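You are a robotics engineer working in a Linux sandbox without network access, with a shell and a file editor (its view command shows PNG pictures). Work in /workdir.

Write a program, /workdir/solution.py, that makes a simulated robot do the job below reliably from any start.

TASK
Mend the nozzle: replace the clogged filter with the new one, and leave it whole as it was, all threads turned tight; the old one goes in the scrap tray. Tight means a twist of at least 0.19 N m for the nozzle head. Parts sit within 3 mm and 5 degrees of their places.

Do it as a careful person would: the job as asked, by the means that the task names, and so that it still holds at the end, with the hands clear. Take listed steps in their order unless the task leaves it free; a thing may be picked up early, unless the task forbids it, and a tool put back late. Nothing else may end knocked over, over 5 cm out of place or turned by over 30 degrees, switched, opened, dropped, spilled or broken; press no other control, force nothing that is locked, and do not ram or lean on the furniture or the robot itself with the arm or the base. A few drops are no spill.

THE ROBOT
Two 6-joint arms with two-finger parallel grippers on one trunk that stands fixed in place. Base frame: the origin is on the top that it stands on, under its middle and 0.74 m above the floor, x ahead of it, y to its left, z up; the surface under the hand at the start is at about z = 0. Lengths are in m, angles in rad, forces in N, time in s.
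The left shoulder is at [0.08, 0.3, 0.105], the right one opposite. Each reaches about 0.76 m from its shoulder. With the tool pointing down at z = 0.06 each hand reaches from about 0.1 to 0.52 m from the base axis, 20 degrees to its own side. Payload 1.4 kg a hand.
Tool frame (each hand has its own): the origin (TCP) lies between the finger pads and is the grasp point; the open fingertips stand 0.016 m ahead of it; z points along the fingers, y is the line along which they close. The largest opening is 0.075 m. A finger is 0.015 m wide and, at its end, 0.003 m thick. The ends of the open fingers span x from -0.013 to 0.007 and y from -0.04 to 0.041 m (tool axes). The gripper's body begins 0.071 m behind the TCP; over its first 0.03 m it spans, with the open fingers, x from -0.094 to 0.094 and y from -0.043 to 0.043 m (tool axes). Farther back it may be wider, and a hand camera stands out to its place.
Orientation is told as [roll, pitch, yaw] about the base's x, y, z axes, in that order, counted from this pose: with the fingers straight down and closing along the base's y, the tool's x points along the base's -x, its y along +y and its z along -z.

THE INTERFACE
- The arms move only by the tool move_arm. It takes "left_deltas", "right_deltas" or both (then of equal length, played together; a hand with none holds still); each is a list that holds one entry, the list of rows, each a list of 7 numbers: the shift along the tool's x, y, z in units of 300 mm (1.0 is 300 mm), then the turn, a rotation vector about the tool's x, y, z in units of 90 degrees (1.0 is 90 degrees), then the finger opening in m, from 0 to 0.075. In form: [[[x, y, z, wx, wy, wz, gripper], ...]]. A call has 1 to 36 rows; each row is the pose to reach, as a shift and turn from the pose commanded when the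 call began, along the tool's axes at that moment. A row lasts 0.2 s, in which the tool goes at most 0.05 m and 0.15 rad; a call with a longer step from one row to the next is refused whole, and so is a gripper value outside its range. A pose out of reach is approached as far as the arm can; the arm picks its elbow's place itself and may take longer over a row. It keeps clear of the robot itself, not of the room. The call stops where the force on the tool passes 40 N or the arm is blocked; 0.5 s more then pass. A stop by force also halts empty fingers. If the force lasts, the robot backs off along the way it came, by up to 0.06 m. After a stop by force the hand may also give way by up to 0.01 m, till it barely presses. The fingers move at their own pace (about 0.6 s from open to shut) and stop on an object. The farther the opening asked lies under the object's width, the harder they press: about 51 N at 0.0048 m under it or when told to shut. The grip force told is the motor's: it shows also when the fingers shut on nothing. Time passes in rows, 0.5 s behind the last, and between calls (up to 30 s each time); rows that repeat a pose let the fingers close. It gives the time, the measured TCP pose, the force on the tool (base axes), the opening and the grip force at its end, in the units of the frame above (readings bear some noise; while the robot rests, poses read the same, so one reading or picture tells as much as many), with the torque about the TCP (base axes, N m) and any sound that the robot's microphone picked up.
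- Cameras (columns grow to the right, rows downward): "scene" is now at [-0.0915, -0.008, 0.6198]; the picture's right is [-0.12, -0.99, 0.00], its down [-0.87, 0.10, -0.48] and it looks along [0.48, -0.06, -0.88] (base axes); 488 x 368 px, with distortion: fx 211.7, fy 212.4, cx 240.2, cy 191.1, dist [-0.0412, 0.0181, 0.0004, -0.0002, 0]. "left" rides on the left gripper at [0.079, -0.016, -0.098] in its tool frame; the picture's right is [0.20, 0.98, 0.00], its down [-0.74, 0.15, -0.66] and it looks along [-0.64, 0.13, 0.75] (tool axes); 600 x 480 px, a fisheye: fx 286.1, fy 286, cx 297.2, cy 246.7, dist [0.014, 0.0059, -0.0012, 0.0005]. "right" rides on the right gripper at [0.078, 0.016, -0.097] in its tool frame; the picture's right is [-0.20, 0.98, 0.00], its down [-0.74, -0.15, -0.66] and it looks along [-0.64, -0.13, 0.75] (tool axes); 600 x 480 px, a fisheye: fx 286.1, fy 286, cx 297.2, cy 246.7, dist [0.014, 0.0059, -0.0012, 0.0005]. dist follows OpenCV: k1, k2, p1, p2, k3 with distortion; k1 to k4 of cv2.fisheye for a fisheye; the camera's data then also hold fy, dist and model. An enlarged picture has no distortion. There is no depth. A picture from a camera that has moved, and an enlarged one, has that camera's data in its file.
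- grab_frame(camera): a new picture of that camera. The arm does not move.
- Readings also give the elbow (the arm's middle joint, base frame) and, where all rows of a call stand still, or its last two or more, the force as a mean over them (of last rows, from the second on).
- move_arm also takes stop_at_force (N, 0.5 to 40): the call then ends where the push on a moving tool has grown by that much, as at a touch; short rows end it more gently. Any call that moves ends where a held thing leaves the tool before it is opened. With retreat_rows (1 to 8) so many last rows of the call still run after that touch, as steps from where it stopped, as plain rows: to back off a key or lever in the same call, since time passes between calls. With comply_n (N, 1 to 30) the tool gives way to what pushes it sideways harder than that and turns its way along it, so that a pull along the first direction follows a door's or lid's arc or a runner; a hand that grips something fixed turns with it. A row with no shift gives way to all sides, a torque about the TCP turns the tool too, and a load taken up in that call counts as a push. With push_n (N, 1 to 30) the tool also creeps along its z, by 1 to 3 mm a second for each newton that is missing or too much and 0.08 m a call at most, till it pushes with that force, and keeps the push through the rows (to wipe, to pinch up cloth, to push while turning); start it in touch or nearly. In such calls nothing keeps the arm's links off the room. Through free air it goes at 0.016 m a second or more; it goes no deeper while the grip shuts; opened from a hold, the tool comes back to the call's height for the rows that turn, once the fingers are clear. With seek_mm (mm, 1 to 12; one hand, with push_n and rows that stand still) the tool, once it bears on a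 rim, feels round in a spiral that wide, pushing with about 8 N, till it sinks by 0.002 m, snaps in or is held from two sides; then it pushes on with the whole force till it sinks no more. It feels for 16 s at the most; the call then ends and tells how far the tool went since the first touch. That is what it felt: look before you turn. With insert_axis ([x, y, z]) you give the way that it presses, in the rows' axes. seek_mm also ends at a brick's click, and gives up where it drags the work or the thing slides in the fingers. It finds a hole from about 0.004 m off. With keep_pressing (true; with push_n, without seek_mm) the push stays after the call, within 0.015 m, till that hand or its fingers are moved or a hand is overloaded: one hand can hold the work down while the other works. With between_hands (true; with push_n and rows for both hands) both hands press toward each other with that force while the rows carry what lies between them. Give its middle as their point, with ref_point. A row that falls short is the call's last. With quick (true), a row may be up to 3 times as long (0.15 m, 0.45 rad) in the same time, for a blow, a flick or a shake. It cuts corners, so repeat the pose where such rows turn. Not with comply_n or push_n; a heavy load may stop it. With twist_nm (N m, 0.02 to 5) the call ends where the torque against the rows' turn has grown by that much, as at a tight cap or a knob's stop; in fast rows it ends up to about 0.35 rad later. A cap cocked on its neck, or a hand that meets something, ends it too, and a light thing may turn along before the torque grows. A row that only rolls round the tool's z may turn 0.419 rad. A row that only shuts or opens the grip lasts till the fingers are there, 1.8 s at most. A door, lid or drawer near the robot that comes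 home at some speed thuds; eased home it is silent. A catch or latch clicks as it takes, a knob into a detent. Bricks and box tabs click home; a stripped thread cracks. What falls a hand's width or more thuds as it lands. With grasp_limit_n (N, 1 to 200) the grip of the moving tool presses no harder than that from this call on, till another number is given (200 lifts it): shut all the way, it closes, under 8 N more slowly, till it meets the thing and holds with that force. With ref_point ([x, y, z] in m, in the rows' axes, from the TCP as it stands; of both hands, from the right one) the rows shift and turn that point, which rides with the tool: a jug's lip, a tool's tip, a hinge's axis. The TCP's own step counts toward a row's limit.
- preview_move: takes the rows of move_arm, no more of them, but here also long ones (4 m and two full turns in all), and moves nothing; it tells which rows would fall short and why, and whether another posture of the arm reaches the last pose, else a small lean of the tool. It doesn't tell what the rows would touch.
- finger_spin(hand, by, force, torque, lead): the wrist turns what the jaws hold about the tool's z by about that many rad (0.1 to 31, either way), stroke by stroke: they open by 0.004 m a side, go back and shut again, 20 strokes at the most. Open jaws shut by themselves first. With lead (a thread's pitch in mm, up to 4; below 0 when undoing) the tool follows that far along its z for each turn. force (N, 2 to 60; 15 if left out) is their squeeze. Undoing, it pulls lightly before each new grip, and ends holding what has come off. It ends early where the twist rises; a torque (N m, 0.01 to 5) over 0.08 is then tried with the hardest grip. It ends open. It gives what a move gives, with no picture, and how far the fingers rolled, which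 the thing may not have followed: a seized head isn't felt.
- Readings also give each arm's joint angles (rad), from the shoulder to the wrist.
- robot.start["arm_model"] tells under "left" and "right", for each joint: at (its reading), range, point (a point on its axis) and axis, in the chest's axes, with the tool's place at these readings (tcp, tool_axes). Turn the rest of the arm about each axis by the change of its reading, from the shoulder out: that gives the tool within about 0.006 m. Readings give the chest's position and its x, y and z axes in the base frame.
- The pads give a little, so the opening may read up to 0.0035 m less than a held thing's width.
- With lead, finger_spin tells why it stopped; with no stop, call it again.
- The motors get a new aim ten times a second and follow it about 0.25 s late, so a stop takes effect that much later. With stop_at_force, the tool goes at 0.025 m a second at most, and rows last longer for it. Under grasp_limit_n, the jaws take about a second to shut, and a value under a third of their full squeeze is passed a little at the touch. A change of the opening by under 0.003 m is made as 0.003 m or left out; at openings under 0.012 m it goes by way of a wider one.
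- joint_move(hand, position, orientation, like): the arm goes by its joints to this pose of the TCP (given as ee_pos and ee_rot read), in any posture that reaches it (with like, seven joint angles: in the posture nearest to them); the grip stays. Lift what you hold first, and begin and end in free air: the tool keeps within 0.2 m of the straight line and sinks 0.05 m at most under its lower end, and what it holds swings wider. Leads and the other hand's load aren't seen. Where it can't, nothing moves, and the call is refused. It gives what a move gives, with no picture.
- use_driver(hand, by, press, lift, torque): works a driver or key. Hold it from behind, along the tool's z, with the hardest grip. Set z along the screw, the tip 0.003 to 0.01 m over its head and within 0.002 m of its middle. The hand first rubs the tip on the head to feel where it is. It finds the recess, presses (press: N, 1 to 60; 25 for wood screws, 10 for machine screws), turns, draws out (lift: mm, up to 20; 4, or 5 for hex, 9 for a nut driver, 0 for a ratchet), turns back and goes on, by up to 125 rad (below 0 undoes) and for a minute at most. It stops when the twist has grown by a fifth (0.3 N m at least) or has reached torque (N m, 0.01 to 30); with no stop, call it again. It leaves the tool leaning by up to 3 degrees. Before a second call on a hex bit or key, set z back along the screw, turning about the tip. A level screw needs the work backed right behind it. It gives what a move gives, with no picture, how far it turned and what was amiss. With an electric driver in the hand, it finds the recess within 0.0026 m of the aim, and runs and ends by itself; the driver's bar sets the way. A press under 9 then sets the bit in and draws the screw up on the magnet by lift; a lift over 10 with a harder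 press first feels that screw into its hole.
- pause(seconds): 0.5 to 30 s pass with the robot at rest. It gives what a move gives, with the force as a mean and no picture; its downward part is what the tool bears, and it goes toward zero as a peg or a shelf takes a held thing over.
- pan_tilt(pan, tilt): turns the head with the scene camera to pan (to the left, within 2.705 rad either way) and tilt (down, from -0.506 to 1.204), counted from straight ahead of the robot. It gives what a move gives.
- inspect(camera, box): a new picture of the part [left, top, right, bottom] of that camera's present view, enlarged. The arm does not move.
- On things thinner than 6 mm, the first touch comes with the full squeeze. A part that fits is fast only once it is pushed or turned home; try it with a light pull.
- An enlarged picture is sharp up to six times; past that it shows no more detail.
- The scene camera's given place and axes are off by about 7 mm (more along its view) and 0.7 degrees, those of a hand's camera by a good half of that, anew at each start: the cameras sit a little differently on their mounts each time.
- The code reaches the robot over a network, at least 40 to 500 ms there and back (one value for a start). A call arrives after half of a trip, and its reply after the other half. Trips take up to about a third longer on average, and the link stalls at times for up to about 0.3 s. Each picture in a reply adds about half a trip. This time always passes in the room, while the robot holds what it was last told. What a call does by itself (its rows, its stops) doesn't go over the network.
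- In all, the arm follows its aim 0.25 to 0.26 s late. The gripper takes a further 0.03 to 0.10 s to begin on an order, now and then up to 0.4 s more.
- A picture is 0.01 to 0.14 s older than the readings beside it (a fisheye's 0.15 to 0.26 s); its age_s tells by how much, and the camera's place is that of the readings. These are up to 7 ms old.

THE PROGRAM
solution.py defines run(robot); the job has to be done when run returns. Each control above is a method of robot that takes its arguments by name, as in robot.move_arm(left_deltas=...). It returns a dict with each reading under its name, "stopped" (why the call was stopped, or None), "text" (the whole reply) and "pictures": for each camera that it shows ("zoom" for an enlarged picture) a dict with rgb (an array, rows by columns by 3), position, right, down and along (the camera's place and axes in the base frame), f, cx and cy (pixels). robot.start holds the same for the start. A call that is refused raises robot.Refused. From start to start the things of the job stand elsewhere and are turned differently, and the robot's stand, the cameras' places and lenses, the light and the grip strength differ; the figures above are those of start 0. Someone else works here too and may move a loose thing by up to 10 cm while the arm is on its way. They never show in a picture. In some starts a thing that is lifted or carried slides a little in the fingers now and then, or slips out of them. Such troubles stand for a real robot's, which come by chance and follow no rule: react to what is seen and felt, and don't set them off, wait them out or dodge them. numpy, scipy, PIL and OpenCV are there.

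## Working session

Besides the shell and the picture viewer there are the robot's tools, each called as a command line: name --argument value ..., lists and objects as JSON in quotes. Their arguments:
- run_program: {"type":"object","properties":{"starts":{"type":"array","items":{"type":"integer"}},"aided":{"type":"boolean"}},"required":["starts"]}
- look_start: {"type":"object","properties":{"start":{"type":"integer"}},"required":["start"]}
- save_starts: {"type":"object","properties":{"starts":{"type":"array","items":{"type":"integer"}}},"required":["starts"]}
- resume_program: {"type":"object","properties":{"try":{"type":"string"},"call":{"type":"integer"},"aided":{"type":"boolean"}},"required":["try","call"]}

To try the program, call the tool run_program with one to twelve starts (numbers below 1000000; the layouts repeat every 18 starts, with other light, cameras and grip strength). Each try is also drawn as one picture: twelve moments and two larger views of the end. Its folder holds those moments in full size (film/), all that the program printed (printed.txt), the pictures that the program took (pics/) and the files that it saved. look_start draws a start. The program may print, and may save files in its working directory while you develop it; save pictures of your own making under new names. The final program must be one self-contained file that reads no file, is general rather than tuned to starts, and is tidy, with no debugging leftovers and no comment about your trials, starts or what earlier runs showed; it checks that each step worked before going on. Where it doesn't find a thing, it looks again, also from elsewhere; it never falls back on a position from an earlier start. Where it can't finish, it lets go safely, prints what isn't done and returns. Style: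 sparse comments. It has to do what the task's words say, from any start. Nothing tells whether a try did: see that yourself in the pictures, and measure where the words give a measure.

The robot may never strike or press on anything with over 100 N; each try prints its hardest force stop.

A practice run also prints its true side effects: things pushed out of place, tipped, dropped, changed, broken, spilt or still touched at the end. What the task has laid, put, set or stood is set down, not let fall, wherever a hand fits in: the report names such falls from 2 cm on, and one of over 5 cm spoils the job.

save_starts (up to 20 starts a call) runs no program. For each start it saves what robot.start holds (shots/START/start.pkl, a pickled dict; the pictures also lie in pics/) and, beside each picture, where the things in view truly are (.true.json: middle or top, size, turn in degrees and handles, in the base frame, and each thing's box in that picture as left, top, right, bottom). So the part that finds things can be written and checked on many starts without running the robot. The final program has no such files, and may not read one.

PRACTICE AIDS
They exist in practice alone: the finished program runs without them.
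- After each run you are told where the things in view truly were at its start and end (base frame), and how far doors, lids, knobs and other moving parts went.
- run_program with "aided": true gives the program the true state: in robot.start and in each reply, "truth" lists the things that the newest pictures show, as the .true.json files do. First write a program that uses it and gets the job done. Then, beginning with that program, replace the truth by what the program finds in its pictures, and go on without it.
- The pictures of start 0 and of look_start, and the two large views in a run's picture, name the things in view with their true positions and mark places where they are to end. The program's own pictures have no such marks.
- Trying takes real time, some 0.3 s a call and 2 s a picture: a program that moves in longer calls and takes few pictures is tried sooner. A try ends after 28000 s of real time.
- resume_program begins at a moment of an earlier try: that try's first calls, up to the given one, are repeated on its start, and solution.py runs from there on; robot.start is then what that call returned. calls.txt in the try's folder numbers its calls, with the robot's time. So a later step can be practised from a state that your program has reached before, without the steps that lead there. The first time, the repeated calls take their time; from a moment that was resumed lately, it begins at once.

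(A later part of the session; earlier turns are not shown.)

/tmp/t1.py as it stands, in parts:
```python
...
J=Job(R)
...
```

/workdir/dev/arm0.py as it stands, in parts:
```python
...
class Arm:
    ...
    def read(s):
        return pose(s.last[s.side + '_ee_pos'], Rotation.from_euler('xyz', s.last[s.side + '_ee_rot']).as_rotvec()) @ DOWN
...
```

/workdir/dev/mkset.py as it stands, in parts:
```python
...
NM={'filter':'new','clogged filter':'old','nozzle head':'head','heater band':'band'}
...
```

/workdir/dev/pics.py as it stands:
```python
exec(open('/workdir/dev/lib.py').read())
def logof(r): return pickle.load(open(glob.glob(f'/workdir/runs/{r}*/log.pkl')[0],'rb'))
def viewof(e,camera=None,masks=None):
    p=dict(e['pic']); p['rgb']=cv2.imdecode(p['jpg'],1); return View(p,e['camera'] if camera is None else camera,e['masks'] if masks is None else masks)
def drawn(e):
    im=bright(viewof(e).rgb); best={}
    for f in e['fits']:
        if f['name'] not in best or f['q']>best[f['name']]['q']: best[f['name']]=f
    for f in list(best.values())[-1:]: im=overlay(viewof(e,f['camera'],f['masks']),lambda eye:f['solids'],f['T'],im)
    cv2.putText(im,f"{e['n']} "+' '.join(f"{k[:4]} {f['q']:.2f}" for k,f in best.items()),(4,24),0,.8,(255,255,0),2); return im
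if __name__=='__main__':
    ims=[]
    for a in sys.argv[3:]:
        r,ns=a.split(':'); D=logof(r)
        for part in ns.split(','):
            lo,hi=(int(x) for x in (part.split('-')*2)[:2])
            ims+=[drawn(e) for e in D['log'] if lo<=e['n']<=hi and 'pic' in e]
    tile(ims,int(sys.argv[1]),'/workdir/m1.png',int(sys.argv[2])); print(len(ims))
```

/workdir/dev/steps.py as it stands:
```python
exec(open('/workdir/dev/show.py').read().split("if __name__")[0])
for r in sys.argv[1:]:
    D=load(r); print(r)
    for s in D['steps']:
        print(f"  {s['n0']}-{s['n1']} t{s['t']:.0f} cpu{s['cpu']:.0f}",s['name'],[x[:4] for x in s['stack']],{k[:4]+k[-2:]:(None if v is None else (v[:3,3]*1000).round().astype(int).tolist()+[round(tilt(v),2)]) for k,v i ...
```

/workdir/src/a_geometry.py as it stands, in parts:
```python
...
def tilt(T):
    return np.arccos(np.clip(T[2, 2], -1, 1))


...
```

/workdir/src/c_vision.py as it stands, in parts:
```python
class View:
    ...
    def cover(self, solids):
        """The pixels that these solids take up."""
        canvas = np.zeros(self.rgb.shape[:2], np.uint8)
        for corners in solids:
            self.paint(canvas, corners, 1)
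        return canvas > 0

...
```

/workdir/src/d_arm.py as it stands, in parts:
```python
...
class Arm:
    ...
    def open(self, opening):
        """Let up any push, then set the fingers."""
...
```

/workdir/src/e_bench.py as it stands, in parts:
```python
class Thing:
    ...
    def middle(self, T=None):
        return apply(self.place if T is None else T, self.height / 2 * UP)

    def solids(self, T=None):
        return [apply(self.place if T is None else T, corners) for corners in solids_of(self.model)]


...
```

run_program --starts '[18,20,21,23,24,26,28,29,31,32,33,34]' --aided true

```text
start 18: the program ran to its end; ended at 1143 s after 480 calls; force stops 0; side effects: none; picture: runs/023_start18/film.png
truly, at the start (base frame, m): filter middle [0.23, 0.07, 0.025], turned 25.0 degrees; heater band middle [0.319, 0.105, 0.084], turned -90.0 degrees; nozzle head middle [0.315, 0.105, 0.107], turned -90.0 degrees; scrap tray top [0.276, -0.158, 0.004], turned -76.0 degrees; cup rail middle [0.4, -0.47, 0.032], turned -90.0 degrees; scrap tray middle [0.276, -0.158, 0.015], turned -76.0 degrees; cup rail middle [0.33, -0.47, 0.032], turned -90.0 degrees; thumb nut middle [0.26, -0.435, 0.008], turned -90.0 degrees; nozzle leaflet middle [0.513, 0.086, 0.133], turned -85.0 degrees; thumb nut middle [0.26, -0.505, 0.008], turned -90.0 degrees; filter block middle [0.285, -0.035, 0.009], turned -90.0 degrees; gripper leaflet middle [0.639, -0.665, 0.133], turned -90.0 degrees
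truly, at the end (base frame, m): filter middle [0.375, 0.151, 0.01], turned -166.0 degrees; heater band middle [0.318, 0.264, 0.022], turned -113.0 degrees; nozzle head middle [0.307, 0.376, 0.033], turned 24.0 degrees; clogged filter middle [0.273, -0.156, 0.029], turned -138.0 degrees; scrap tray top [0.276, -0.158, 0.004], turned -76.0 degrees; thumb nut middle [0.26, -0.435, 0.008], turned -90.0 degrees; thumb nut middle [0.26, -0.505, 0.008], turned -90.0 degrees; cup rail middle [0.33, -0.47, 0.032], turned -90.0 degrees; cup rail middle [0.4, -0.47, 0.032], turned -90.0 degrees; scrap tray middle [0.276, -0.158, 0.015], turned -76.0 degrees; filter block middle [0.285, -0.035, 0.009], turned -90.0 degrees
DROP 53 heater band [314 136 145]
Trouble: the heater band slipped from the fingers.
  at 55 park heater band
DROP 242 new filter [308 113  98]
Trouble: the new filter slipped from the fingers.
  at 244 mount new filter
Trouble: no hand can take the new filter.
  at 267 mount new filter
Trouble: no hand can take the new filter.
  at 286 mount new filter
Trouble: no hand can take the new filter.
  at 309 mount new filter
Trouble: no hand can take the new filter.
  at 328 mount new filter
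Trouble: no hand can take the new filter.
  at 347 mount new filter
Trouble: no hand can take the new filter.
  at 366 mount new filter
Trouble: no hand can take the new filter.
  at 391 mount new filter
Trouble: no hand can take the new filter.
  at 416 mount new filter
Trouble: no hand can take the new filter.
  at 435 mount new filter
Trouble: no hand can take the new filter.
  at 454 mount new filter
Trouble: no hand can take the new filter.
  at 479 mount new filter
Not done: the new filter is not in the nozzle.
Not done: the nozzle head is not screwed tight.
Not done: the heater band is not back as it was.
calls 480 steps 47 cpu 550

start 20: the program ran to its end; ended at 1406 s after 593 calls; force stops 0; side effects: none; picture: runs/023_start20/film.png
truly, at the start (base frame, m): filter middle [0.313, 0.03, 0.025], turned 152.0 degrees; heater band middle [0.269, 0.105, 0.084], turned -90.0 degrees; nozzle head middle [0.265, 0.105, 0.107], turned -90.0 degrees; scrap tray top [0.302, -0.198, 0.004], turned -68.0 degrees; scrap tray middle [0.302, -0.198, 0.015], turned -68.0 degrees; cup rail middle [0.35, -0.47, 0.032], turned -90.0 degrees; cup rail middle [0.28, -0.47, 0.032], turned -90.0 degrees; thumb nut middle [0.21, -0.435, 0.008], turned -90.0 degrees; nozzle leaflet middle [0.54, 0.028, 0.133], turned -103.0 degrees; thumb nut middle [0.21, -0.505, 0.008], turned -90.0 degrees; filter block middle [0.235, -0.035, 0.009], turned -90.0 degrees; gripper leaflet middle [0.589, -0.665, 0.133], turned -90.0 degrees
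truly, at the end (base frame, m): filter middle [0.265, 0.105, 0.079], turned 23.0 degrees; heater band middle [0.269, 0.105, 0.084], turned -90.0 degrees; nozzle head middle [0.265, 0.105, 0.107], turned -36.0 degrees; clogged filter middle [0.308, -0.206, 0.014], turned 23.0 degrees; scrap tray top [0.302, -0.198, 0.004], turned -68.0 degrees; thumb nut middle [0.21, -0.435, 0.008], turned -90.0 degrees; thumb nut middle [0.21, -0.505, 0.008], turned -90.0 degrees; cup rail middle [0.28, -0.47, 0.032], turned -90.0 degrees; cup rail middle [0.35, -0.47, 0.032], turned -90.0 degrees; scrap tray middle [0.302, -0.198, 0.015], turned -68.0 degrees; gripper leaflet middle [0.589, -0.665, 0.133], turned -90.0 degrees; filter block middle [0.235, -0.035, 0.009], turned -90.0 degrees
DROP 50 heater band [301 261 139]
Trouble: the heater band slipped from the fingers.
  at 52 park heater band
DROP 136 nozzle head [141  72  11]
DROP 171 clogged filter [285  61 131]
Trouble: the clogged filter slipped from the fingers.
  at 173 scrap
DROP 244 new filter [318  32  44]
Trouble: the new filter slipped from the fingers.
  at 246 mount new filter
calls 593 steps 25 cpu 283

start 21: the program ran to its end; ended at 1203 s after 636 calls; force stops 0; side effects: none; picture: runs/023_start21/film.png
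truly, at the start (base frame, m): filter middle [0.335, 0.014, 0.025], turned 101.0 degrees; heater band middle [0.269, 0.105, 0.084], turned -90.0 degrees; nozzle head middle [0.265, 0.105, 0.107], turned -90.0 degrees; scrap tray top [0.174, -0.17, 0.004], turned -113.0 degrees; nozzle leaflet middle [0.531, 0.15, 0.133], turned -100.0 degrees; cup rail middle [0.35, -0.47, 0.032], turned -90.0 degrees; cup rail middle [0.28, -0.47, 0.032], turned -90.0 degrees; thumb nut middle [0.21, -0.435, 0.008], turned -90.0 degrees; scrap tray middle [0.174, -0.17, 0.015], turned -113.0 degrees; thumb nut middle [0.21, -0.505, 0.008], turned -90.0 degrees; filter block middle [0.235, -0.035, 0.009], turned -90.0 degrees; gripper leaflet middle [0.589, -0.665, 0.133], turned -90.0 degrees
truly, at the end (base frame, m): filter middle [0.265, 0.105, 0.079], turned -123.0 degrees; heater band middle [0.269, 0.105, 0.084], turned -90.0 degrees; nozzle head middle [0.265, 0.105, 0.107], turned -30.0 degrees; clogged filter middle [0.179, -0.174, 0.029], turned -119.0 degrees; scrap tray top [0.174, -0.17, 0.004], turned -113.0 degrees; thumb nut middle [0.21, -0.435, 0.008], turned -90.0 degrees; thumb nut middle [0.21, -0.505, 0.008], turned -90.0 degrees; cup rail middle [0.28, -0.47, 0.032], turned -90.0 degrees; cup rail middle [0.35, -0.47, 0.032], turned -90.0 degrees; scrap tray middle [0.174, -0.17, 0.015], turned -113.0 degrees; filter block middle [0.235, -0.035, 0.009], turned -90.0 degrees; nozzle leaflet middle [0.548, 0.151, 0.133], turned -95.0 degrees; gripper leaflet middle [0.589, -0.665, 0.133], turned -90.0 degrees
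DROP 60 heater band [296 260  29]
Trouble: the heater band slipped from the fingers.
  at 62 park heater band
DROP 149 nozzle head [127  70  12]
DROP 207 new filter [297  50  99]
Trouble: the new filter slipped from the fingers.
  at 209 mount new filter
DROP 562 heater band [298 263 119]
Trouble: the heater band slipped from the fingers.
  at 564 mount heater band
calls 636 steps 24 cpu 323

start 23: the program ran to its end; ended at 675 s after 308 calls; force stops 0; side effects: none; picture: runs/023_start23/film.png
truly, at the start (base frame, m): filter middle [0.165, 0.043, 0.025], turned -56.0 degrees; heater band middle [0.269, 0.155, 0.084], turned -90.0 degrees; nozzle head middle [0.265, 0.155, 0.107], turned -90.0 degrees; scrap tray top [0.213, -0.12, 0.004], turned -119.0 degrees; cup rail middle [0.35, -0.42, 0.032], turned -90.0 degrees; nozzle leaflet middle [0.502, 0.09, 0.133], turned -84.0 degrees; cup rail middle [0.28, -0.42, 0.032], turned -90.0 degrees; thumb nut middle [0.21, -0.385, 0.008], turned -90.0 degrees; thumb nut middle [0.21, -0.455, 0.008], turned -90.0 degrees; scrap tray middle [0.213, -0.12, 0.015], turned -119.0 degrees; filter block middle [0.235, 0.015, 0.009], turned -90.0 degrees; gripper leaflet middle [0.589, -0.615, 0.133], turned -90.0 degrees
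truly, at the end (base frame, m): filter middle [0.265, 0.155, 0.079], turned -34.0 degrees; heater band middle [0.304, 0.304, 0.022], turned -52.0 degrees; nozzle head middle [0.313, 0.414, 0.02], turned -167.0 degrees; clogged filter middle [0.209, -0.118, 0.029], turned -137.0 degrees; scrap tray top [0.213, -0.12, 0.004], turned -119.0 degrees; thumb nut middle [0.21, -0.455, 0.008], turned -90.0 degrees; thumb nut middle [0.21, -0.385, 0.008], turned -90.0 degrees; cup rail middle [0.28, -0.42, 0.032], turned -90.0 degrees; cup rail middle [0.35, -0.42, 0.032], turned -90.0 degrees; scrap tray middle [0.213, -0.12, 0.015], turned -119.0 degrees; gripper leaflet middle [0.589, -0.615, 0.133], turned -90.0 degrees; peg board middle [0.34, -0.82, 0.008], turned -90.0 degrees
DROP 58 heater band [298 307  14]
DROP 133 nozzle head [287 210 115]
Trouble: the nozzle head slipped from the fingers.
  at 135 park nozzle head
DROP 239 nozzle head [249 281  54]
Trouble: the nozzle head slipped from the fingers.
  at 241 mount nozzle head
Trouble: the nozzle head does not come free.
  at 305 mount nozzle head
Trouble: a pose is out of reach of the left arm.
  at 307 withdraw
Trouble: a pose is out of reach of the left arm.
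  at 307 withdraw
Trouble: a pose is out of reach of the left arm.
  at 307 withdraw
Trouble: a pose is out of reach of the left arm.
  at 307 withdraw
Not done: the nozzle head is not screwed tight.
Not done: the heater band is not back as it was.
calls 308 steps 21 cpu 311

start 24: the program ran to its end; ended at 624 s after 232 calls; force stops 0; side effects: none; picture: runs/023_start24/film.png
truly, at the start (base frame, m): filter middle [0.285, 0.307, 0.025], turned -101.0 degrees; heater band middle [0.269, 0.205, 0.084], turned -90.0 degrees; nozzle head middle [0.265, 0.205, 0.107], turned -90.0 degrees; scrap tray top [0.18, -0.047, 0.004], turned -108.0 degrees; nozzle leaflet middle [0.496, 0.324, 0.133], turned -88.0 degrees; cup rail middle [0.35, -0.37, 0.032], turned -90.0 degrees; cup rail middle [0.28, -0.37, 0.032], turned -90.0 degrees; thumb nut middle [0.21, -0.335, 0.008], turned -90.0 degrees; thumb nut middle [0.21, -0.405, 0.008], turned -90.0 degrees; filter block middle [0.235, 0.065, 0.009], turned -90.0 degrees; gripper leaflet middle [0.589, -0.565, 0.133], turned -90.0 degrees; scrap tray middle [0.18, -0.047, 0.015], turned -108.0 degrees
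truly, at the end (base frame, m): filter middle [0.104, 0.069, 0.025], turned -54.0 degrees; heater band middle [0.309, 0.406, 0.022], turned -37.0 degrees; nozzle head middle [0.021, 0.543, 0.033], turned 90.0 degrees; clogged filter middle [0.178, -0.039, 0.029], turned -131.0 degrees; scrap tray top [0.18, -0.047, 0.004], turned -108.0 degrees; thumb nut middle [0.21, -0.405, 0.008], turned -90.0 degrees; cup rail middle [0.28, -0.37, 0.032], turned -90.0 degrees; thumb nut middle [0.21, -0.335, 0.008], turned -90.0 degrees; cup rail middle [0.35, -0.37, 0.032], turned -90.0 degrees; nozzle leaflet middle [0.496, 0.324, 0.133], turned -88.0 degrees; peg board middle [0.34, -0.77, 0.008], turned -90.0 degrees; gripper leaflet middle [0.589, -0.565, 0.133], turned -90.0 degrees; filter block middle [0.235, 0.065, 0.009], turned -90.0 degrees; scrap tray middle [0.18, -0.047, 0.015], turned -108.0 degrees
DROP 173 new filter [289 245  96]
Trouble: the new filter slipped from the fingers.
  at 175 mount new filter
Trouble: there is no free way for the left arm.
  at 229 mount new filter
Trouble: there is no free way for the left arm.
  at 230 mount new filter
Trouble: there is no free way for the left arm.
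  at 230 mount new filter
Trouble: there is no free way for the left arm.
  at 230 mount new filter
Trouble: there is no free way for the left arm.
  at 230 mount new filter
Trouble: there is no free way for the left arm.
  at 230 mount new filter
Trouble: there is no free way for the left arm.
  at 230 mount new filter
Trouble: there is no free way for the left arm.
  at 230 mount new filter
Trouble: there is no free way for the left arm.
  at 230 mount new filter
Trouble: there is no free way for the left arm.
  at 230 mount new filter
Trouble: there is no free way for the left arm.
  at 230 mount new filter
Trouble: there is no free way for the left arm.
  at 230 mount new filter
Not done: the new filter is not in the nozzle.
Not done: the nozzle head is not screwed tight.
Not done: the heater band is not back as it was.
calls 232 steps 37 cpu 259

start 26: the program ran to its end; ended at 706 s after 262 calls; force stops 0; side effects: filter block was pushed out of place; filter block was dropped, not set down; picture: runs/023_start26/film.png
truly, at the start (base frame, m): filter middle [0.385, 0.08, 0.025], turned 63.0 degrees; heater band middle [0.319, 0.205, 0.084], turned -90.0 degrees; nozzle head middle [0.315, 0.205, 0.107], turned -90.0 degrees; scrap tray top [0.368, -0.088, 0.004], turned -102.0 degrees; cup rail middle [0.4, -0.37, 0.032], turned -90.0 degrees; cup rail middle [0.33, -0.37, 0.032], turned -90.0 degrees; nozzle leaflet middle [0.579, 0.317, 0.133], turned -75.0 degrees; thumb nut middle [0.26, -0.335, 0.008], turned -90.0 degrees; thumb nut middle [0.26, -0.405, 0.008], turned -90.0 degrees; scrap tray middle [0.368, -0.088, 0.015], turned -102.0 degrees; filter block middle [0.285, 0.065, 0.009], turned -90.0 degrees; gripper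 leaflet middle [0.639, -0.565, 0.133], turned -90.0 degrees
truly, at the end (base frame, m): filter middle [0.329, 0.11, 0.01], turned 63.0 degrees; heater band middle [0.255, 0.281, 0.024], turned 123.0 degrees; nozzle head middle [0.403, 0.518, 0.02], turned -21.0 degrees; clogged filter middle [0.363, -0.086, 0.029], turned -111.0 degrees; scrap tray top [0.368, -0.088, 0.004], turned -102.0 degrees; filter block middle [0.296, 0.413, 0.009], turned 27.0 degrees; thumb nut middle [0.26, -0.405, 0.008], turned -90.0 degrees; thumb nut middle [0.26, -0.335, 0.008], turned -90.0 degrees; cup rail middle [0.33, -0.37, 0.032], turned -90.0 degrees; cup rail middle [0.4, -0.37, 0.032], turned -90.0 degrees; nozzle leaflet middle [0.579, 0.317, 0.133], turned -75.0 degrees; parts block middle [0.265, -0.77, 0.009], turned -90.0 degrees; peg board middle [0.39, -0.77, 0.008], turned -90.0 degrees; scrap tray middle [0.368, -0.088, 0.015], turned -102.0 degrees
DROP 49 heater band [298 360 139]
Trouble: the heater band slipped from the fingers.
  at 51 park heater band
DROP 145 nozzle head [329 224 123]
Trouble: the nozzle head slipped from the fingers.
  at 147 park nozzle head
DROP 204 new filter [399  80  52]
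Trouble: the new filter slipped from the fingers.
  at 206 mount new filter
Trouble: the new filter cannot be brought to its place as it is held.
  at 251 mount new filter
Trouble: the new filter cannot be brought to its place as it is held.
  at 253 withdraw
Trouble: the new filter cannot be brought to its place as it is held.
  at 255 withdraw
Trouble: the new filter cannot be brought to its place as it is held.
  at 257 withdraw
Trouble: the new filter cannot be brought to its place as it is held.
  at 259 withdraw
DROP 260 new filter [290 369 179]
Trouble: the new filter slipped from the fingers.
  at 262 rest
Not done: the new filter is not in the nozzle.
Not done: the nozzle head is not screwed tight.
Not done: the heater band is not back as it was.
calls 262 steps 21 cpu 314

start 28: the program ran to its end; ended at 2036 s after 673 calls; force stops 0; side effects: clogged filter was dropped, not set down; picture: runs/023_start28/film.png
truly, at the start (base frame, m): filter middle [0.312, 0.099, 0.025], turned 119.0 degrees; heater band middle [0.269, 0.205, 0.084], turned -90.0 degrees; nozzle head middle [0.265, 0.205, 0.107], turned -90.0 degrees; scrap tray top [0.369, -0.009, 0.004], turned -99.0 degrees; cup rail middle [0.35, -0.37, 0.032], turned -90.0 degrees; cup rail middle [0.28, -0.37, 0.032], turned -90.0 degrees; nozzle leaflet middle [0.556, 0.137, 0.133], turned -90.0 degrees; thumb nut middle [0.21, -0.335, 0.008], turned -90.0 degrees; thumb nut middle [0.21, -0.405, 0.008], turned -90.0 degrees; filter block middle [0.235, 0.065, 0.009], turned -90.0 degrees; scrap tray middle [0.369, -0.009, 0.015], turned -99.0 degrees; gripper leaflet middle [0.589, -0.565, 0.133], turned -90.0 degrees
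truly, at the end (base frame, m): filter middle [0.265, 0.205, 0.079], turned 118.0 degrees; heater band middle [0.192, 0.297, 0.022], turned -61.0 degrees; nozzle head middle [0.265, 0.205, 0.107], turned -46.0 degrees; clogged filter middle [0.388, -0.035, 0.014], turned -143.0 degrees; scrap tray top [0.371, -0.011, 0.004], turned -98.0 degrees; thumb nut middle [0.21, -0.405, 0.008], turned -90.0 degrees; cup rail middle [0.28, -0.37, 0.032], turned -90.0 degrees; thumb nut middle [0.21, -0.335, 0.008], turned -90.0 degrees; cup rail middle [0.35, -0.37, 0.032], turned -90.0 degrees; peg board middle [0.34, -0.77, 0.008], turned -90.0 degrees; filter block middle [0.235, 0.065, 0.009], turned -90.0 degrees; gripper leaflet middle [0.589, -0.565, 0.133], turned -90.0 degrees
DROP 122 nozzle head [344 459  10]
DROP 161 clogged filter [373 -14 135]
Trouble: the clogged filter slipped from the fingers.
  at 163 scrap
DROP 368 heater band [292 358 119]
Trouble: the heater band slipped from the fingers.
  at 370 mount heater band
Trouble: the heater band is nowhere to be seen.
  at 527 find heater band
Trouble: the heater band is nowhere to be seen.
  at 672 find heater band
Not done: the heater band is not back as it was.
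calls 673 steps 20 cpu 807

start 29: the program did not end by itself; ended at 404 s after 180 calls; force stops 0; side effects: none; picture: runs/023_start29/film.png
truly, at the start (base frame, m): filter middle [0.471, 0.146, 0.025], turned -70.0 degrees; heater band middle [0.319, 0.155, 0.084], turned -90.0 degrees; nozzle head middle [0.315, 0.155, 0.107], turned -90.0 degrees; scrap tray top [0.381, -0.146, 0.004], turned -64.0 degrees; cup rail middle [0.4, -0.42, 0.032], turned -90.0 degrees; cup rail middle [0.33, -0.42, 0.032], turned -90.0 degrees; scrap tray middle [0.381, -0.146, 0.015], turned -64.0 degrees; thumb nut middle [0.26, -0.385, 0.008], turned -90.0 degrees; thumb nut middle [0.26, -0.455, 0.008], turned -90.0 degrees; nozzle leaflet middle [0.612, 0.062, 0.133], turned -92.0 degrees; filter block middle [0.285, 0.015, 0.009], turned -90.0 degrees; gripper leaflet middle [0.639, -0.615, 0.133], turned -90.0 degrees
truly, at the end (base frame, m): filter middle [0.471, 0.146, 0.025], turned -70.0 degrees; heater band middle [0.302, 0.297, 0.022], turned -49.0 degrees; nozzle head middle [0.299, 0.403, 0.033], turned 27.0 degrees; clogged filter middle [0.315, 0.155, 0.079], turned -95.0 degrees; scrap tray top [0.381, -0.146, 0.004], turned -64.0 degrees; thumb nut middle [0.26, -0.455, 0.008], turned -90.0 degrees; thumb nut middle [0.26, -0.385, 0.008], turned -90.0 degrees; filter block middle [0.285, 0.015, 0.009], turned -90.0 degrees; cup rail middle [0.33, -0.42, 0.032], turned -90.0 degrees; cup rail middle [0.4, -0.42, 0.032], turned -90.0 degrees; nozzle leaflet middle [0.612, 0.062, 0.133], turned -92.0 degrees; scrap tray middle [0.381, -0.146, 0.015], turned -64.0 degrees; parts block middle [0.265, -0.82, 0.009], turned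 -90.0 degrees
DROP 52 heater band [304 298 114]
Trouble: the heater band slipped from the fingers.
  at 54 park heater band
Trouble: the left arm did not get there: stopped in row 5 (left hand): the held thing left the tool; the commanded pose is now the measured one.
  at 164 scrap

start 31: the program ran to its end; ended at 1946 s after 670 calls; force stops 0; side effects: none; picture: runs/023_start31/film.png
truly, at the start (base frame, m): filter middle [0.403, 0.03, 0.025], turned -163.0 degrees; heater band middle [0.319, 0.105, 0.084], turned -90.0 degrees; nozzle head middle [0.315, 0.105, 0.107], turned -90.0 degrees; scrap tray top [0.257, -0.193, 0.004], turned -113.0 degrees; cup rail middle [0.4, -0.47, 0.032], turned -90.0 degrees; scrap tray middle [0.257, -0.193, 0.015], turned -113.0 degrees; cup rail middle [0.33, -0.47, 0.032], turned -90.0 degrees; nozzle leaflet middle [0.589, 0.181, 0.133], turned -81.0 degrees; thumb nut middle [0.26, -0.435, 0.008], turned -90.0 degrees; thumb nut middle [0.26, -0.505, 0.008], turned -90.0 degrees; filter block middle [0.285, -0.035, 0.009], turned -90.0 degrees; gripper leaflet middle [0.639, -0.665, 0.133], turned -90.0 degrees
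truly, at the end (base frame, m): filter middle [0.315, 0.105, 0.079], turned -154.0 degrees; heater band middle [0.209, 0.305, 0.023], turned 102.0 degrees; nozzle head middle [0.315, 0.105, 0.107], turned -31.0 degrees; clogged filter middle [0.254, -0.188, 0.029], turned -121.0 degrees; scrap tray top [0.257, -0.193, 0.004], turned -113.0 degrees; thumb nut middle [0.26, -0.435, 0.008], turned -90.0 degrees; thumb nut middle [0.26, -0.505, 0.008], turned -90.0 degrees; cup rail middle [0.33, -0.47, 0.032], turned -90.0 degrees; cup rail middle [0.4, -0.47, 0.032], turned -90.0 degrees; scrap tray middle [0.257, -0.193, 0.015], turned -113.0 degrees; filter block middle [0.285, -0.035, 0.009], turned -90.0 degrees
DROP 51 heater band [293 263  26]
Trouble: the heater band is not where it was.
  at 70 park heater band
DROP 216 new filter [325 109  85]
Trouble: the new filter slipped from the fingers.
  at 218 mount new filter
DROP 376 heater band [284 265  45]
Trouble: the heater band slipped from the fingers.
  at 378 mount heater band
Trouble: the heater band is nowhere to be seen.
  at 529 find heater band
Trouble: the heater band is nowhere to be seen.
  at 669 find heater band
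Not done: the heater band is not back as it was.
calls 670 steps 22 cpu 799

start 32: the program ran to its end; ended at 1159 s after 478 calls; force stops 0; side effects: none; picture: runs/023_start32/film.png
truly, at the start (base frame, m): filter middle [0.231, -0.092, 0.025], turned -16.0 degrees; heater band middle [0.319, 0.105, 0.084], turned -90.0 degrees; nozzle head middle [0.315, 0.105, 0.107], turned -90.0 degrees; scrap tray top [0.395, -0.11, 0.004], turned -81.0 degrees; cup rail middle [0.4, -0.47, 0.032], turned -90.0 degrees; cup rail middle [0.33, -0.47, 0.032], turned -90.0 degrees; scrap tray middle [0.395, -0.11, 0.015], turned -81.0 degrees; thumb nut middle [0.26, -0.435, 0.008], turned -90.0 degrees; thumb nut middle [0.26, -0.505, 0.008], turned -90.0 degrees; nozzle leaflet middle [0.602, 0.078, 0.133], turned -93.0 degrees; filter block middle [0.285, -0.035, 0.009], turned -90.0 degrees; gripper leaflet middle [0.639, -0.665, 0.133], turned -90.0 degrees
truly, at the end (base frame, m): filter middle [0.315, 0.105, 0.079], turned 26.0 degrees; heater band middle [0.306, 0.265, 0.022], turned -58.0 degrees; nozzle head middle [0.412, -0.035, 0.02], turned 78.0 degrees; clogged filter middle [0.403, -0.117, 0.029], turned -94.0 degrees; scrap tray top [0.399, -0.115, 0.004], turned -82.0 degrees; thumb nut middle [0.26, -0.435, 0.008], turned -90.0 degrees; thumb nut middle [0.26, -0.505, 0.008], turned -90.0 degrees; cup rail middle [0.33, -0.47, 0.032], turned -90.0 degrees; cup rail middle [0.4, -0.47, 0.032], turned -90.0 degrees; scrap tray middle [0.399, -0.115, 0.015], turned -82.0 degrees; filter block middle [0.285, -0.035, 0.009], turned -90.0 degrees
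DROP 52 heater band [316 110  98]
Trouble: the heater band slipped from the fingers.
  at 54 park heater band
DROP 232 new filter [317 109  86]
Trouble: the new filter slipped from the fingers.
  at 234 mount new filter
DROP 272 nozzle head [318 109 104]
Trouble: the nozzle head slipped from the fingers.
  at 274 mount nozzle head
Trouble: no hand can take the nozzle head.
  at 297 mount nozzle head
Trouble: no hand can take the nozzle head.
  at 316 mount nozzle head
Trouble: no hand can take the nozzle head.
  at 335 mount nozzle head
Trouble: the hand does not get round the nozzle head.
  at 361 mount nozzle head
Trouble: no hand can take the nozzle head.
  at 382 mount nozzle head
Trouble: no hand can take the nozzle head.
  at 401 mount nozzle head
Trouble: no hand can take the nozzle head.
  at 420 mount nozzle head
Trouble: no hand can take the nozzle head.
  at 439 mount nozzle head
Trouble: no hand can take the nozzle head.
  at 458 mount nozzle head
Trouble: no hand can take the nozzle head.
  at 477 mount nozzle head
Not done: the nozzle head is not screwed tight.
Not done: the heater band is not back as it was.
calls 478 steps 47 cpu 443

start 33: the program ran to its end; ended at 1231 s after 515 calls; force stops 0; side effects: none; picture: runs/023_start33/film.png
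truly, at the start (base frame, m): filter middle [0.291, 0.103, 0.025], turned 100.0 degrees; heater band middle [0.319, 0.205, 0.084], turned -90.0 degrees; nozzle head middle [0.315, 0.205, 0.107], turned -90.0 degrees; scrap tray top [0.411, 0.036, 0.004], turned -153.0 degrees; cup rail middle [0.4, -0.37, 0.032], turned -90.0 degrees; cup rail middle [0.33, -0.37, 0.032], turned -90.0 degrees; thumb nut middle [0.26, -0.335, 0.008], turned -90.0 degrees; thumb nut middle [0.26, -0.405, 0.008], turned -90.0 degrees; filter block middle [0.285, 0.065, 0.009], turned -90.0 degrees; scrap tray middle [0.411, 0.036, 0.015], turned -153.0 degrees; gripper leaflet middle [0.639, -0.565, 0.133], turned -90.0 degrees; nozzle leaflet middle [0.623, 0.101, 0.133], turned -88.0 degrees
truly, at the end (base frame, m): filter middle [0.315, 0.205, 0.079], turned 116.0 degrees; heater band middle [0.319, 0.205, 0.084], turned -89.0 degrees; nozzle head middle [0.315, 0.205, 0.107], turned -151.0 degrees; clogged filter middle [0.412, 0.036, 0.029], turned -113.0 degrees; scrap tray top [0.411, 0.036, 0.004], turned -153.0 degrees; thumb nut middle [0.26, -0.405, 0.008], turned -90.0 degrees; thumb nut middle [0.26, -0.335, 0.008], turned -90.0 degrees; cup rail middle [0.33, -0.37, 0.032], turned -90.0 degrees; cup rail middle [0.4, -0.37, 0.032], turned -90.0 degrees; parts block middle [0.265, -0.77, 0.009], turned -90.0 degrees; filter block middle [0.285, 0.065, 0.009], turned -90.0 degrees; peg board middle [0.39, -0.77, 0.008], turned -90.0 degrees
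DROP 225 nozzle head [313 207 118]
Trouble: the nozzle head slipped from the fingers.
  at 227 mount nozzle head
DROP 437 heater band [293 361  56]
Trouble: the heater band slipped from the fingers.
  at 439 mount heater band
calls 515 steps 22 cpu 303

start 34: the program did not end by itself; ended at 446 s after 220 calls; force stops 0; side effects: clogged filter was dropped, not set down; picture: runs/023_start34/film.png
truly, at the start (base frame, m): filter middle [0.09, -0.022, 0.025], turned 158.0 degrees; heater band middle [0.269, 0.055, 0.084], turned -90.0 degrees; nozzle head middle [0.265, 0.055, 0.107], turned -90.0 degrees; scrap tray top [0.211, -0.19, 0.004], turned -95.0 degrees; scrap tray middle [0.211, -0.19, 0.015], turned -95.0 degrees; nozzle leaflet middle [0.52, 0.153, 0.133], turned -80.0 degrees; cup rail middle [0.35, -0.52, 0.032], turned -90.0 degrees; cup rail middle [0.28, -0.52, 0.032], turned -90.0 degrees; filter block middle [0.235, -0.085, 0.009], turned -90.0 degrees; thumb nut middle [0.21, -0.485, 0.008], turned -90.0 degrees; thumb nut middle [0.21, -0.555, 0.008], turned -90.0 degrees
truly, at the end (base frame, m): filter middle [0.09, -0.022, 0.025], turned 158.0 degrees; heater band middle [0.301, 0.212, 0.022], turned -98.0 degrees; nozzle head middle [0.137, 0.073, 0.033], turned -57.0 degrees; clogged filter middle [0.431, -0.194, 0.01], turned 119.0 degrees; scrap tray top [0.211, -0.19, 0.004], turned -95.0 degrees; thumb nut middle [0.21, -0.485, 0.008], turned -90.0 degrees; cup rail middle [0.28, -0.52, 0.032], turned -90.0 degrees; thumb nut middle [0.21, -0.555, 0.008], turned -90.0 degrees; cup rail middle [0.35, -0.52, 0.032], turned -90.0 degrees; scrap tray middle [0.211, -0.19, 0.015], turned -95.0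 degrees; filter block middle [0.235, -0.085, 0.009], turned -90.0 degrees; nozzle leaflet middle [0.52, 0.153, 0.133], turned -80.0 degrees
DROP 157 clogged filter [ 182 -149  138]
Trouble: the clogged filter slipped from the fingers.
  at 159 scrap
Trouble: the clogged filter slipped from the fingers.
  at 201 scrap
```

```bash
cd /workdir; ls runs/023_start29 runs/023_start34; tail -5 runs/023_start29/calls.txt | cut -c1-200; tail -4 runs/023_start34/calls.txt | cut -c1-200; tail -3 runs/023_start29/printed.txt; free -m; python dev/steps.py 023_start28 023_start18 | cut -c1-150 | awk 'NR<22 || (NR>22 && NR<40)'
```

```text
runs/023_start29:
calls.txt
film
film.png
pics
printed.txt
solution.py

runs/023_start34:
calls.txt
film
film.png
pics
printed.txt
solution.py
176 352.7 s inspect
177 353.0 s inspect
178 371.9 s move_arm
179 373.4 s inspect
180 403.6 s inspect
217 444.9 s inspect
218 445.2 s inspect
219 445.6 s inspect
220 445.9 s inspect
  at 54 park heater band
Trouble: the left arm did not get there: stopped in row 5 (left hand): the held thing left the tool; the commanded pose is now the measured one.
  at 164 scrap
               total        used        free      shared  buff/cache   available
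Mem:            3984         362        3364          13         491        3622
Swap:              0           0           0
023_start28
  0-28 t42 cpu17 find nozzle ['clog', 'nozz', 'heat'] {'nozzle': None} 
  28-30 t48 cpu3 find scrap tray ['clog', 'nozz', 'heat'] {'scraay': None} 
  30-32 t61 cpu12 find new filter ['clog', 'nozz', 'heat'] {'cloger': [263, 207, 54, np.float64(0.0)], 'new er': None} 
  32-36 t66 cpu3 note_terminal ['clog', 'nozz', 'heat'] {} -0.008
  36-60 t106 cpu5 park heater band ['clog', 'nozz'] {'heatnd': [264, 209, 63, np.float64(0.0)]} -0.008
  60-141 t305 cpu4 park nozzle head ['clog'] {'nozzle': [263, 207, 0, np.float64(0.01)], 'nozzad': [264, 207, 74, np.float64(0.01)]} -0.008
  141-163 t344 cpu12 scrap [] {} -0.008
  163-165 t353 cpu6 withdraw [] {} -0.008
  165-185 t516 cpu194 find clogged filter [] {'cloger': None, 'new er': [312, 102, 1, np.float64(0.01)]} -0.008
  185-228 t607 cpu7 mount new filter ['new '] {'cloger': [375, -15, 14, np.float64(1.56)], 'new er': [312, 102, 1, np.float64(0.01)]} -0.008
  228-268 t664 cpu2 mount nozzle head ['new ', 'nozz'] {'nozzle': [264, 208, 0, np.float64(0.01)], 'nozzad': [341, 457, 2, np.float64(0.02)]} -0.008
  268-352 t887 cpu3 tighten ['new ', 'nozz'] {} -0.008
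  352-370 t923 cpu1 mount heater band ['new ', 'nozz'] {'heatnd': [291, 360, 0, np.float64(0.02)]} -0.008
  370-372 t926 cpu0 withdraw ['new ', 'nozz'] {} -0.008
  372-527 t1502 cpu265 find heater band ['new ', 'nozz'] {'heatnd': None} -0.008
  527-527 t1502 cpu0 withdraw ['new ', 'nozz'] {} -0.008
  527-672 t2020 cpu273 find heater band ['new ', 'nozz'] {'heatnd': None} -0.008
  672-672 t2020 cpu0 withdraw ['new ', 'nozz'] {} -0.008
  672-673 t2036 cpu0 rest ['new ', 'nozz'] {} -0.008
  673-673 t2036 cpu0 rest ['new ', 'nozz'] {} -0.008
  0-28 t43 cpu18 find nozzle ['clog', 'nozz', 'heat'] {'nozzle': None} 
  28-30 t49 cpu3 find scrap tray ['clog', 'nozz', 'heat'] {'scraay': None} 
  30-32 t62 cpu12 find new filter ['clog', 'nozz', 'heat'] {'cloger': [311, 114, 54, np.float64(0.0)], 'new er': None} 
  32-36 t68 cpu3 note_terminal ['clog', 'nozz', 'heat'] {} -0.007
  36-55 t102 cpu7 park heater band ['clog', 'nozz'] {'heatnd': [311, 116, 63, np.float64(0.01)]} -0.007
  55-57 t104 cpu0 withdraw ['clog', 'nozz'] {} -0.007
  57-86 t157 cpu41 find heater band ['clog', 'nozz'] {'heatnd': None} -0.007
  86-111 t201 cpu1 park heater band ['clog', 'nozz'] {'heatnd': [312, 115, 104, np.float64(0.43)]} -0.007
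  111-187 t511 cpu193 park nozzle head ['clog'] {'nozzle': [310, 112, 0, np.float64(0.0)], 'nozzad': [310, 113, 74, np.float64(0.0)]} -0.007
  187-227 t600 cpu11 scrap [] {} -0.007
  227-244 t628 cpu1 mount new filter [] {'cloger': [273, -149, 9, np.float64(0.01)], 'new er': [226, 79, 0, np.float64(0.01)]} -0.007
  244-247 t633 cpu0 withdraw [] {} -0.007
  247-267 t657 cpu9 find new filter [] {'cloger': [273, -149, 9, np.float64(0.01)], 'new er': None} -0.007
  267-267 t657 cpu11 mount new filter [] {'cloger': [273, -149, 9, np.float64(0.01)], 'new er': [361, 184, 14, np.float64(1.67)]} -0.007
  267-267 t657 cpu0 withdraw [] {} -0.007
  267-286 t694 cpu8 find new filter [] {'cloger': [273, -149, 9, np.float64(0.01)], 'new er': None} -0.007
  286-286 t694 cpu10 mount new filter [] {'cloger': [273, -149, 9, np.float64(0.01)], 'new er': [362, 186, 10, np.float64(1.57)]} -0.007
```

```bash
cd /workdir; python dev/show.py 023_start26 224 251 filter 'filter block' | cut -c1-170; python dev/show.py 023_start23 296 307 'nozzle head' | cut -c1-170; python dev/pics.py 4 390 023_start26:226-247 023_start23:297-303 023_start18:267 023_start32:297
```

```text
224 survey<looks  | [329 110 10] y63.0 t90 | [281 61 9] y-90.0 t0
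225 survey<looks  | [329 110 10] y63.0 t90 | [281 61 9] y-90.0 t0
226 survey<looks  | [329 110 10] y63.0 t90 | [281 61 9] y-90.0 t0
227 l travel<overlook [299 60 188] e [-1.4 -2.2 -0.2] [1 -2 -2] F [-3 4 -4] w 20.0  
228 l open<overlook [300 60 188] e [-0.6 -3.1 0.1] [-1 -3 -0] F [-1 2 -1] w 74.7  
229 see<look_closer filter 0.68 [283.7 85.9 9.5] up[-34 -994] yaw-106 | [329 110 10] y63.0 t90 | [281 61 9] y-90.0 t0
230 l travel<approach [276 44 61] e [-0.6 2.4 1.8] [7 8 0] F [-2 4 -0] w 74.7  
231 l open<approach [276 44 61] e [-0.5 1.9 1.6] [6 9 -3] F [-0 3 0] w 28.9  
232 see<approach filter 0.54 [271.3 80.2 3.4] up[-89 -982] yaw-13 | [329 110 10] y63.0 t90 | [281 61 9] y-90.0 t0
233 l travel<overlook [282 60 190] e [0.3 -1.8 1.5] [-4 -2 1] F [-0 -1 -1] w 28.9  
234 l open<overlook [282 60 190] e [0.3 -2.2 2.3] [-10 -5 3] F [2 -2 2] w 75.1  
235 see<confirm filter 0.68 [284.7 86.8 9.5] up[-29 -995] yaw-12 | [329 110 10] y63.0 t90 | [281 61 9] y-90.0 t0
236 l travel<approach [281 63 58] e [-1.7 -0.1 -0.6] [-0 8 0] F [0 -1 3] w 75.1  
237 see<approach filter 0.59 [274.5 36.0 17.1] up[58 992] yaw-78 | [329 110 10] y63.0 t90 | [281 61 9] y-90.0 t0
238 l travel<overlook [283 62 188] e [0.1 -0.5 -0.3] [3 -4 -2] F [0 1 -2] w 75.1  
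239 see<confirm filter 0.67 [282.8 36.9 14.9] up[42 993] yaw-122 | [329 110 10] y63.0 t90 | [281 61 9] y-90.0 t0
240 l travel<approach [282 64 58] e [-1.1 0.6 -1.8] [-0 6 3] F [-0 0 0] w 75.1  
241 l approach<take [281 63 29] e [-1.4 -0.1 -1.1] [-0 4 1] F [1 -1 2] w 75.1  
242 see<approach filter 0.50 [278.5 35.7 14.1] up[20 1000] yaw-13 | [329 110 10] y63.0 t90 | [281 61 9] y-90.0 t0
243 l settle<approach [283 64 26] e [0.3 0.5 0.5] [1 1 -4] F [0 -0 2] w 75.1  
244 l shut<grip [282 64 24] e [-0.5 1.2 -1.1] [2 2 -4] F [-1 -0 2] w 50.3  
245 l pull<take [283 63 53] e [0.1 -0.6 -0.1] [-5 -2 -3] F [-0 0 -3] w 50.3  
246 l lift<pull [282 62 79] e [-0.7 -0.9 -1.7] [1 4 -8] F [-0 1 -2] w 50.3 foot[282.5 34.1 70.2] 
247 see_load<lift Bench. 0.29 [309.4 35.3 85.4] up[60 992] yaw-13 | [329 110 10] y63.0 t90 | [284 60 64] y-92.0 t0
248 l travel<carry [338 350 62] e [-0.3 -0.8 0.4] [-2 -4 1] F [1 -1 2] w 50.3 foot[346.0 324.9 50.4] 
249 see_load<carry Bench. 0.55 [373.4 332.1 70.0] up[-226 974] yaw12 | [329 110 10] y63.0 t90 | [338 354 50] y-76.0 t5
250 l travel<carry [337 323 61] e [0.6 1.2 -0.9] [1 -6 -1] F [-4 -3 -0] w 50.0 foot[366.0 347.7 49.3] 
251 see_load<carry Bench. 0.56 [361.8 317.6 72.5] up[-981 194] yaw78 | [329 110 10] y63.0 t90 | [324 330 42] y-11.0 t36
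296 l settle<approach [316 407 33] e [1.7 -0.1 6.5] [-11 -10 10] F [-5 -4 2] w 68.1  
297 l settle<approach [315 407 33] e [1.2 -0.2 6.1] [-9 -10 7] F [-3 -1 5] w 68.1  
298 l settle<approach [316 408 32] e [1.3 0.1 5.8] [-7 -11 6] F [0 2 8] w 68.1  
299 l settle<approach [315 408 32] e [0.6 0.1 4.9] [-6 -8 3] F [-2 -0 9] w 68.1  
300 l settle<approach [315 408 31] e [0.7 0.6 4.2] [-2 -10 2] F [-2 3 12] w 68.1  
301 l settle<approach [315 408 31] e [0.7 0.6 4.2] [-2 -10 2] F [-2 1 12] w 68.1  
302 l settle<approach [315 408 31] e [0.3 0.3 3.8] [-2 -9 1] F [-2 2 14] w 68.1  
303 l shut<grip [320 410 26] e [5.8 2.7 -1.0] [25 -49 -9] F [-1 -0 12] w 38.9  
304 l pull<take [318 412 28] e [3.6 4.3 -18.2] [30 -20 -6] F [-0 0 -1] w 38.9  
305 l pull<take [317 412 26] e [3.2 4.2 -0.3] [27 -19 -3] F [1 1 14] w 38.9  
306 l open<withdraw [317 411 27] e [-0.0 -0.3 0.3] [3 -1 -4] F [-1 -1 10] w 38.9  
307 l open<withdraw [312 410 30] e [-5.8 -1.8 3.7] [-16 36 0] F [-4 -1 10] w 58.5  
10
```

View /workdir/m1.png

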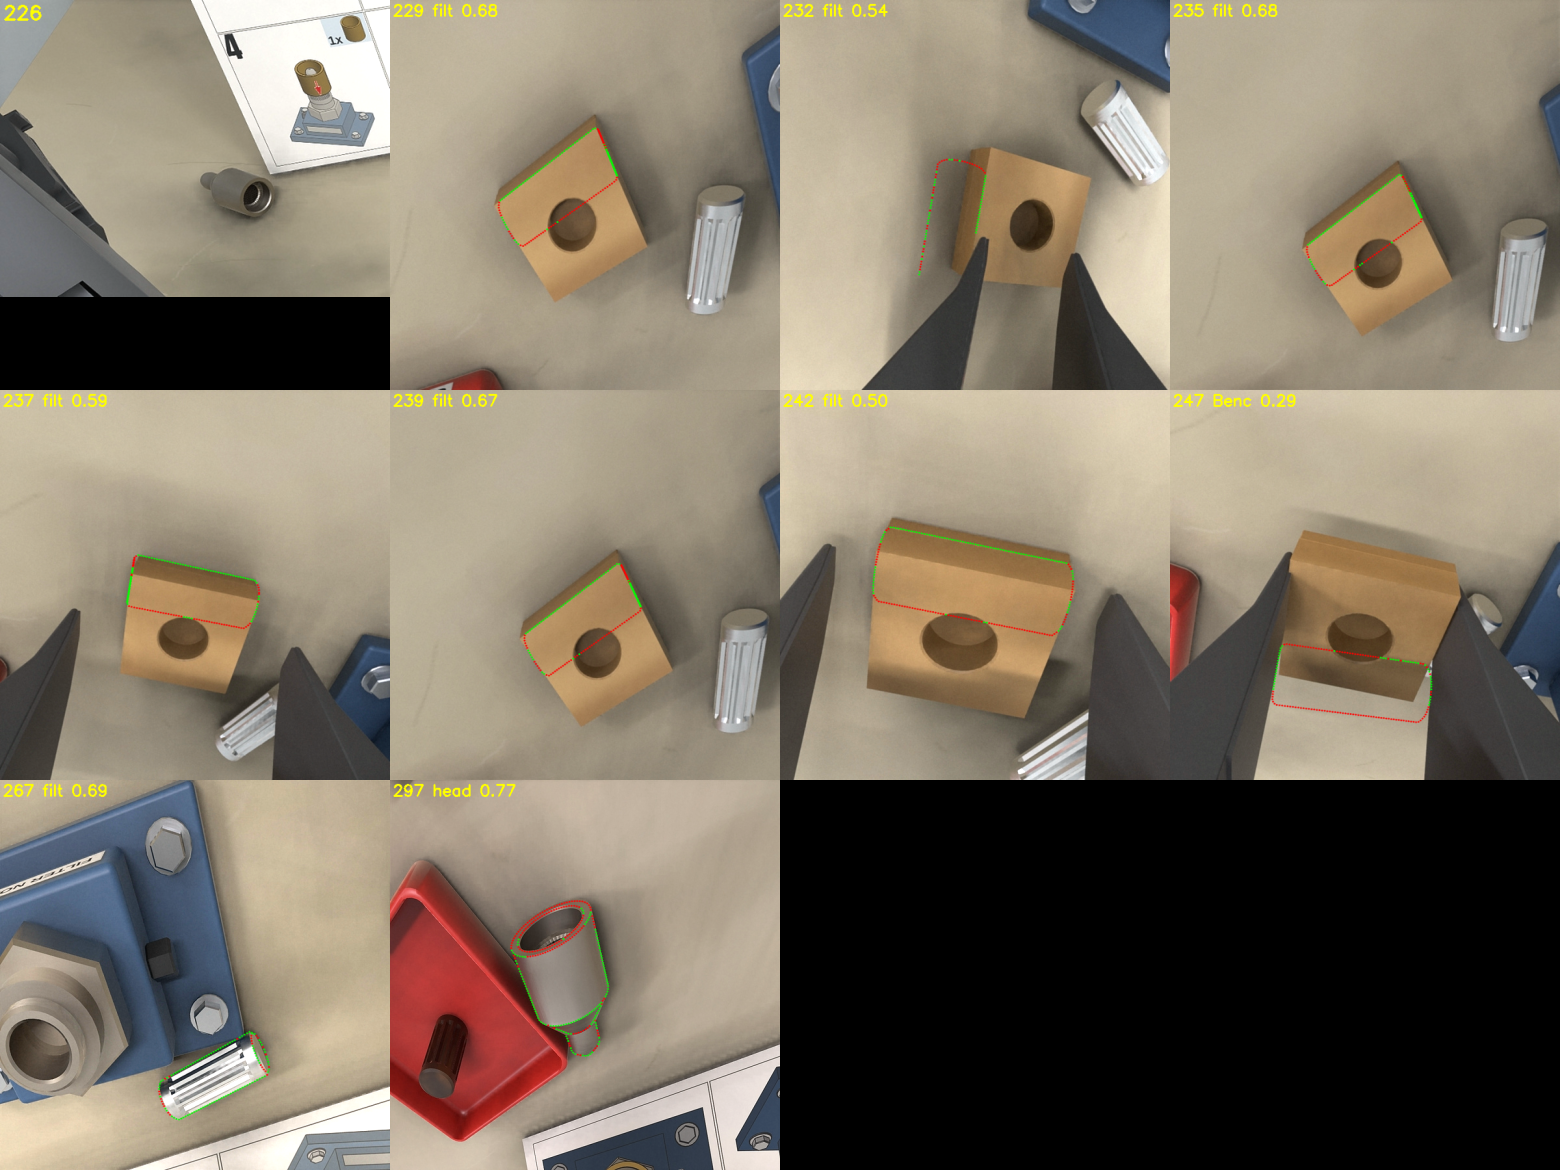

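```bash
cd /workdir && python - <<'E'
s=open('dev/mkset.py').read()
s=s.replace("        st=[x","        if e.get('see'): who={'new filter':'new',**NM}[e['see']['thing']]\n        st=[x")
open('dev/mkset.py','w').write(s)
E
python dev/mkset.py 021 022 023; cat > /tmp/t8.py <<'E'
exec(open('/tmp/t1.py').read().split("if __name__=='__main__':\n    C")[0])
C=collections.defaultdict(list)
for e in S:
    if e['who']=='new' and e['q']>.55 and (e['mode'] in('look_closer','find_at_nozzle') or tilt(e['T'])>.9):
        v=viewof(e); c=cv2.erode(v.cover(J.new.solids(e['T'])).astype(np.uint8),np.ones((7,7)))>0
        if not c.any(): continue
        g=np.hypot(*(norm(s,axis=2) for s in v.fine_slopes))[c]
        col=v.image[c]; t=np.median(v.image.reshape(-1,3)[::50],axis=0)
        on=[k for k,t_ in e['truth'].items() if norm(t_[0]-J.new.middle(e['T']))<.02]
        C[on[0] if on else 'false',tilt(e['T'])>.9,e['mode'][:4]].append([np.quantile(g,.6)*100,np.quantile(g,.8)*100,np.median(col[:,0]/col[:,2])/(t[0]/t[2])])
np.set_printoptions(precision=2,suppress=True,linewidth=200)
for k in sorted(C): print(*k,len(C[k]),*np.percentile(C[k],(0,50,100),axis=0).T)
E
python /tmp/t8.py
```

```text
1648
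false False find 16 [2.56 2.71 3.1 ] [4.94 5.31 7.35] [1.09 1.09 1.1 ]
false True appr 1 [0.87 0.87 0.87] [1.65 1.65 1.65] [1.51 1.51 1.51]
false True conf 2 [0.56 0.59 0.62] [0.77 0.8  0.83] [1.47 1.47 1.48]
false True look 1 [0.5 0.5 0.5] [0.68 0.68 0.68] [1.48 1.48 1.48]
new False find 4 [3.15 3.51 4.24] [10.03 10.42 11.68] [0.9  0.93 0.96]
new False look 32 [1.32 1.8  4.78] [3.09 3.99 9.74] [0.79 0.94 1.04]
new True appr 16 [ 1.02  3.03 13.84] [ 1.63  6.49 24.27] [0.83 0.85 1.13]
new True conf 9 [ 1.78  6.39 14.  ] [ 4.45 12.81 22.73] [0.81 0.84 0.88]
new True look 17 [ 4.36 16.32 17.52] [ 6.88 26.57 27.55] [0.81 0.83 0.84]
old False look 18 [3.07 3.92 4.77] [5.73 6.85 8.09] [0.66 1.17 1.78]
old True conf 3 [3.9  4.05 4.24] [6.52 6.91 7.16] [1.08 1.11 1.13]
old True look 5 [6.47 6.58 6.67] [13.85 14.02 14.16] [0.64 0.69 0.7 ]
```

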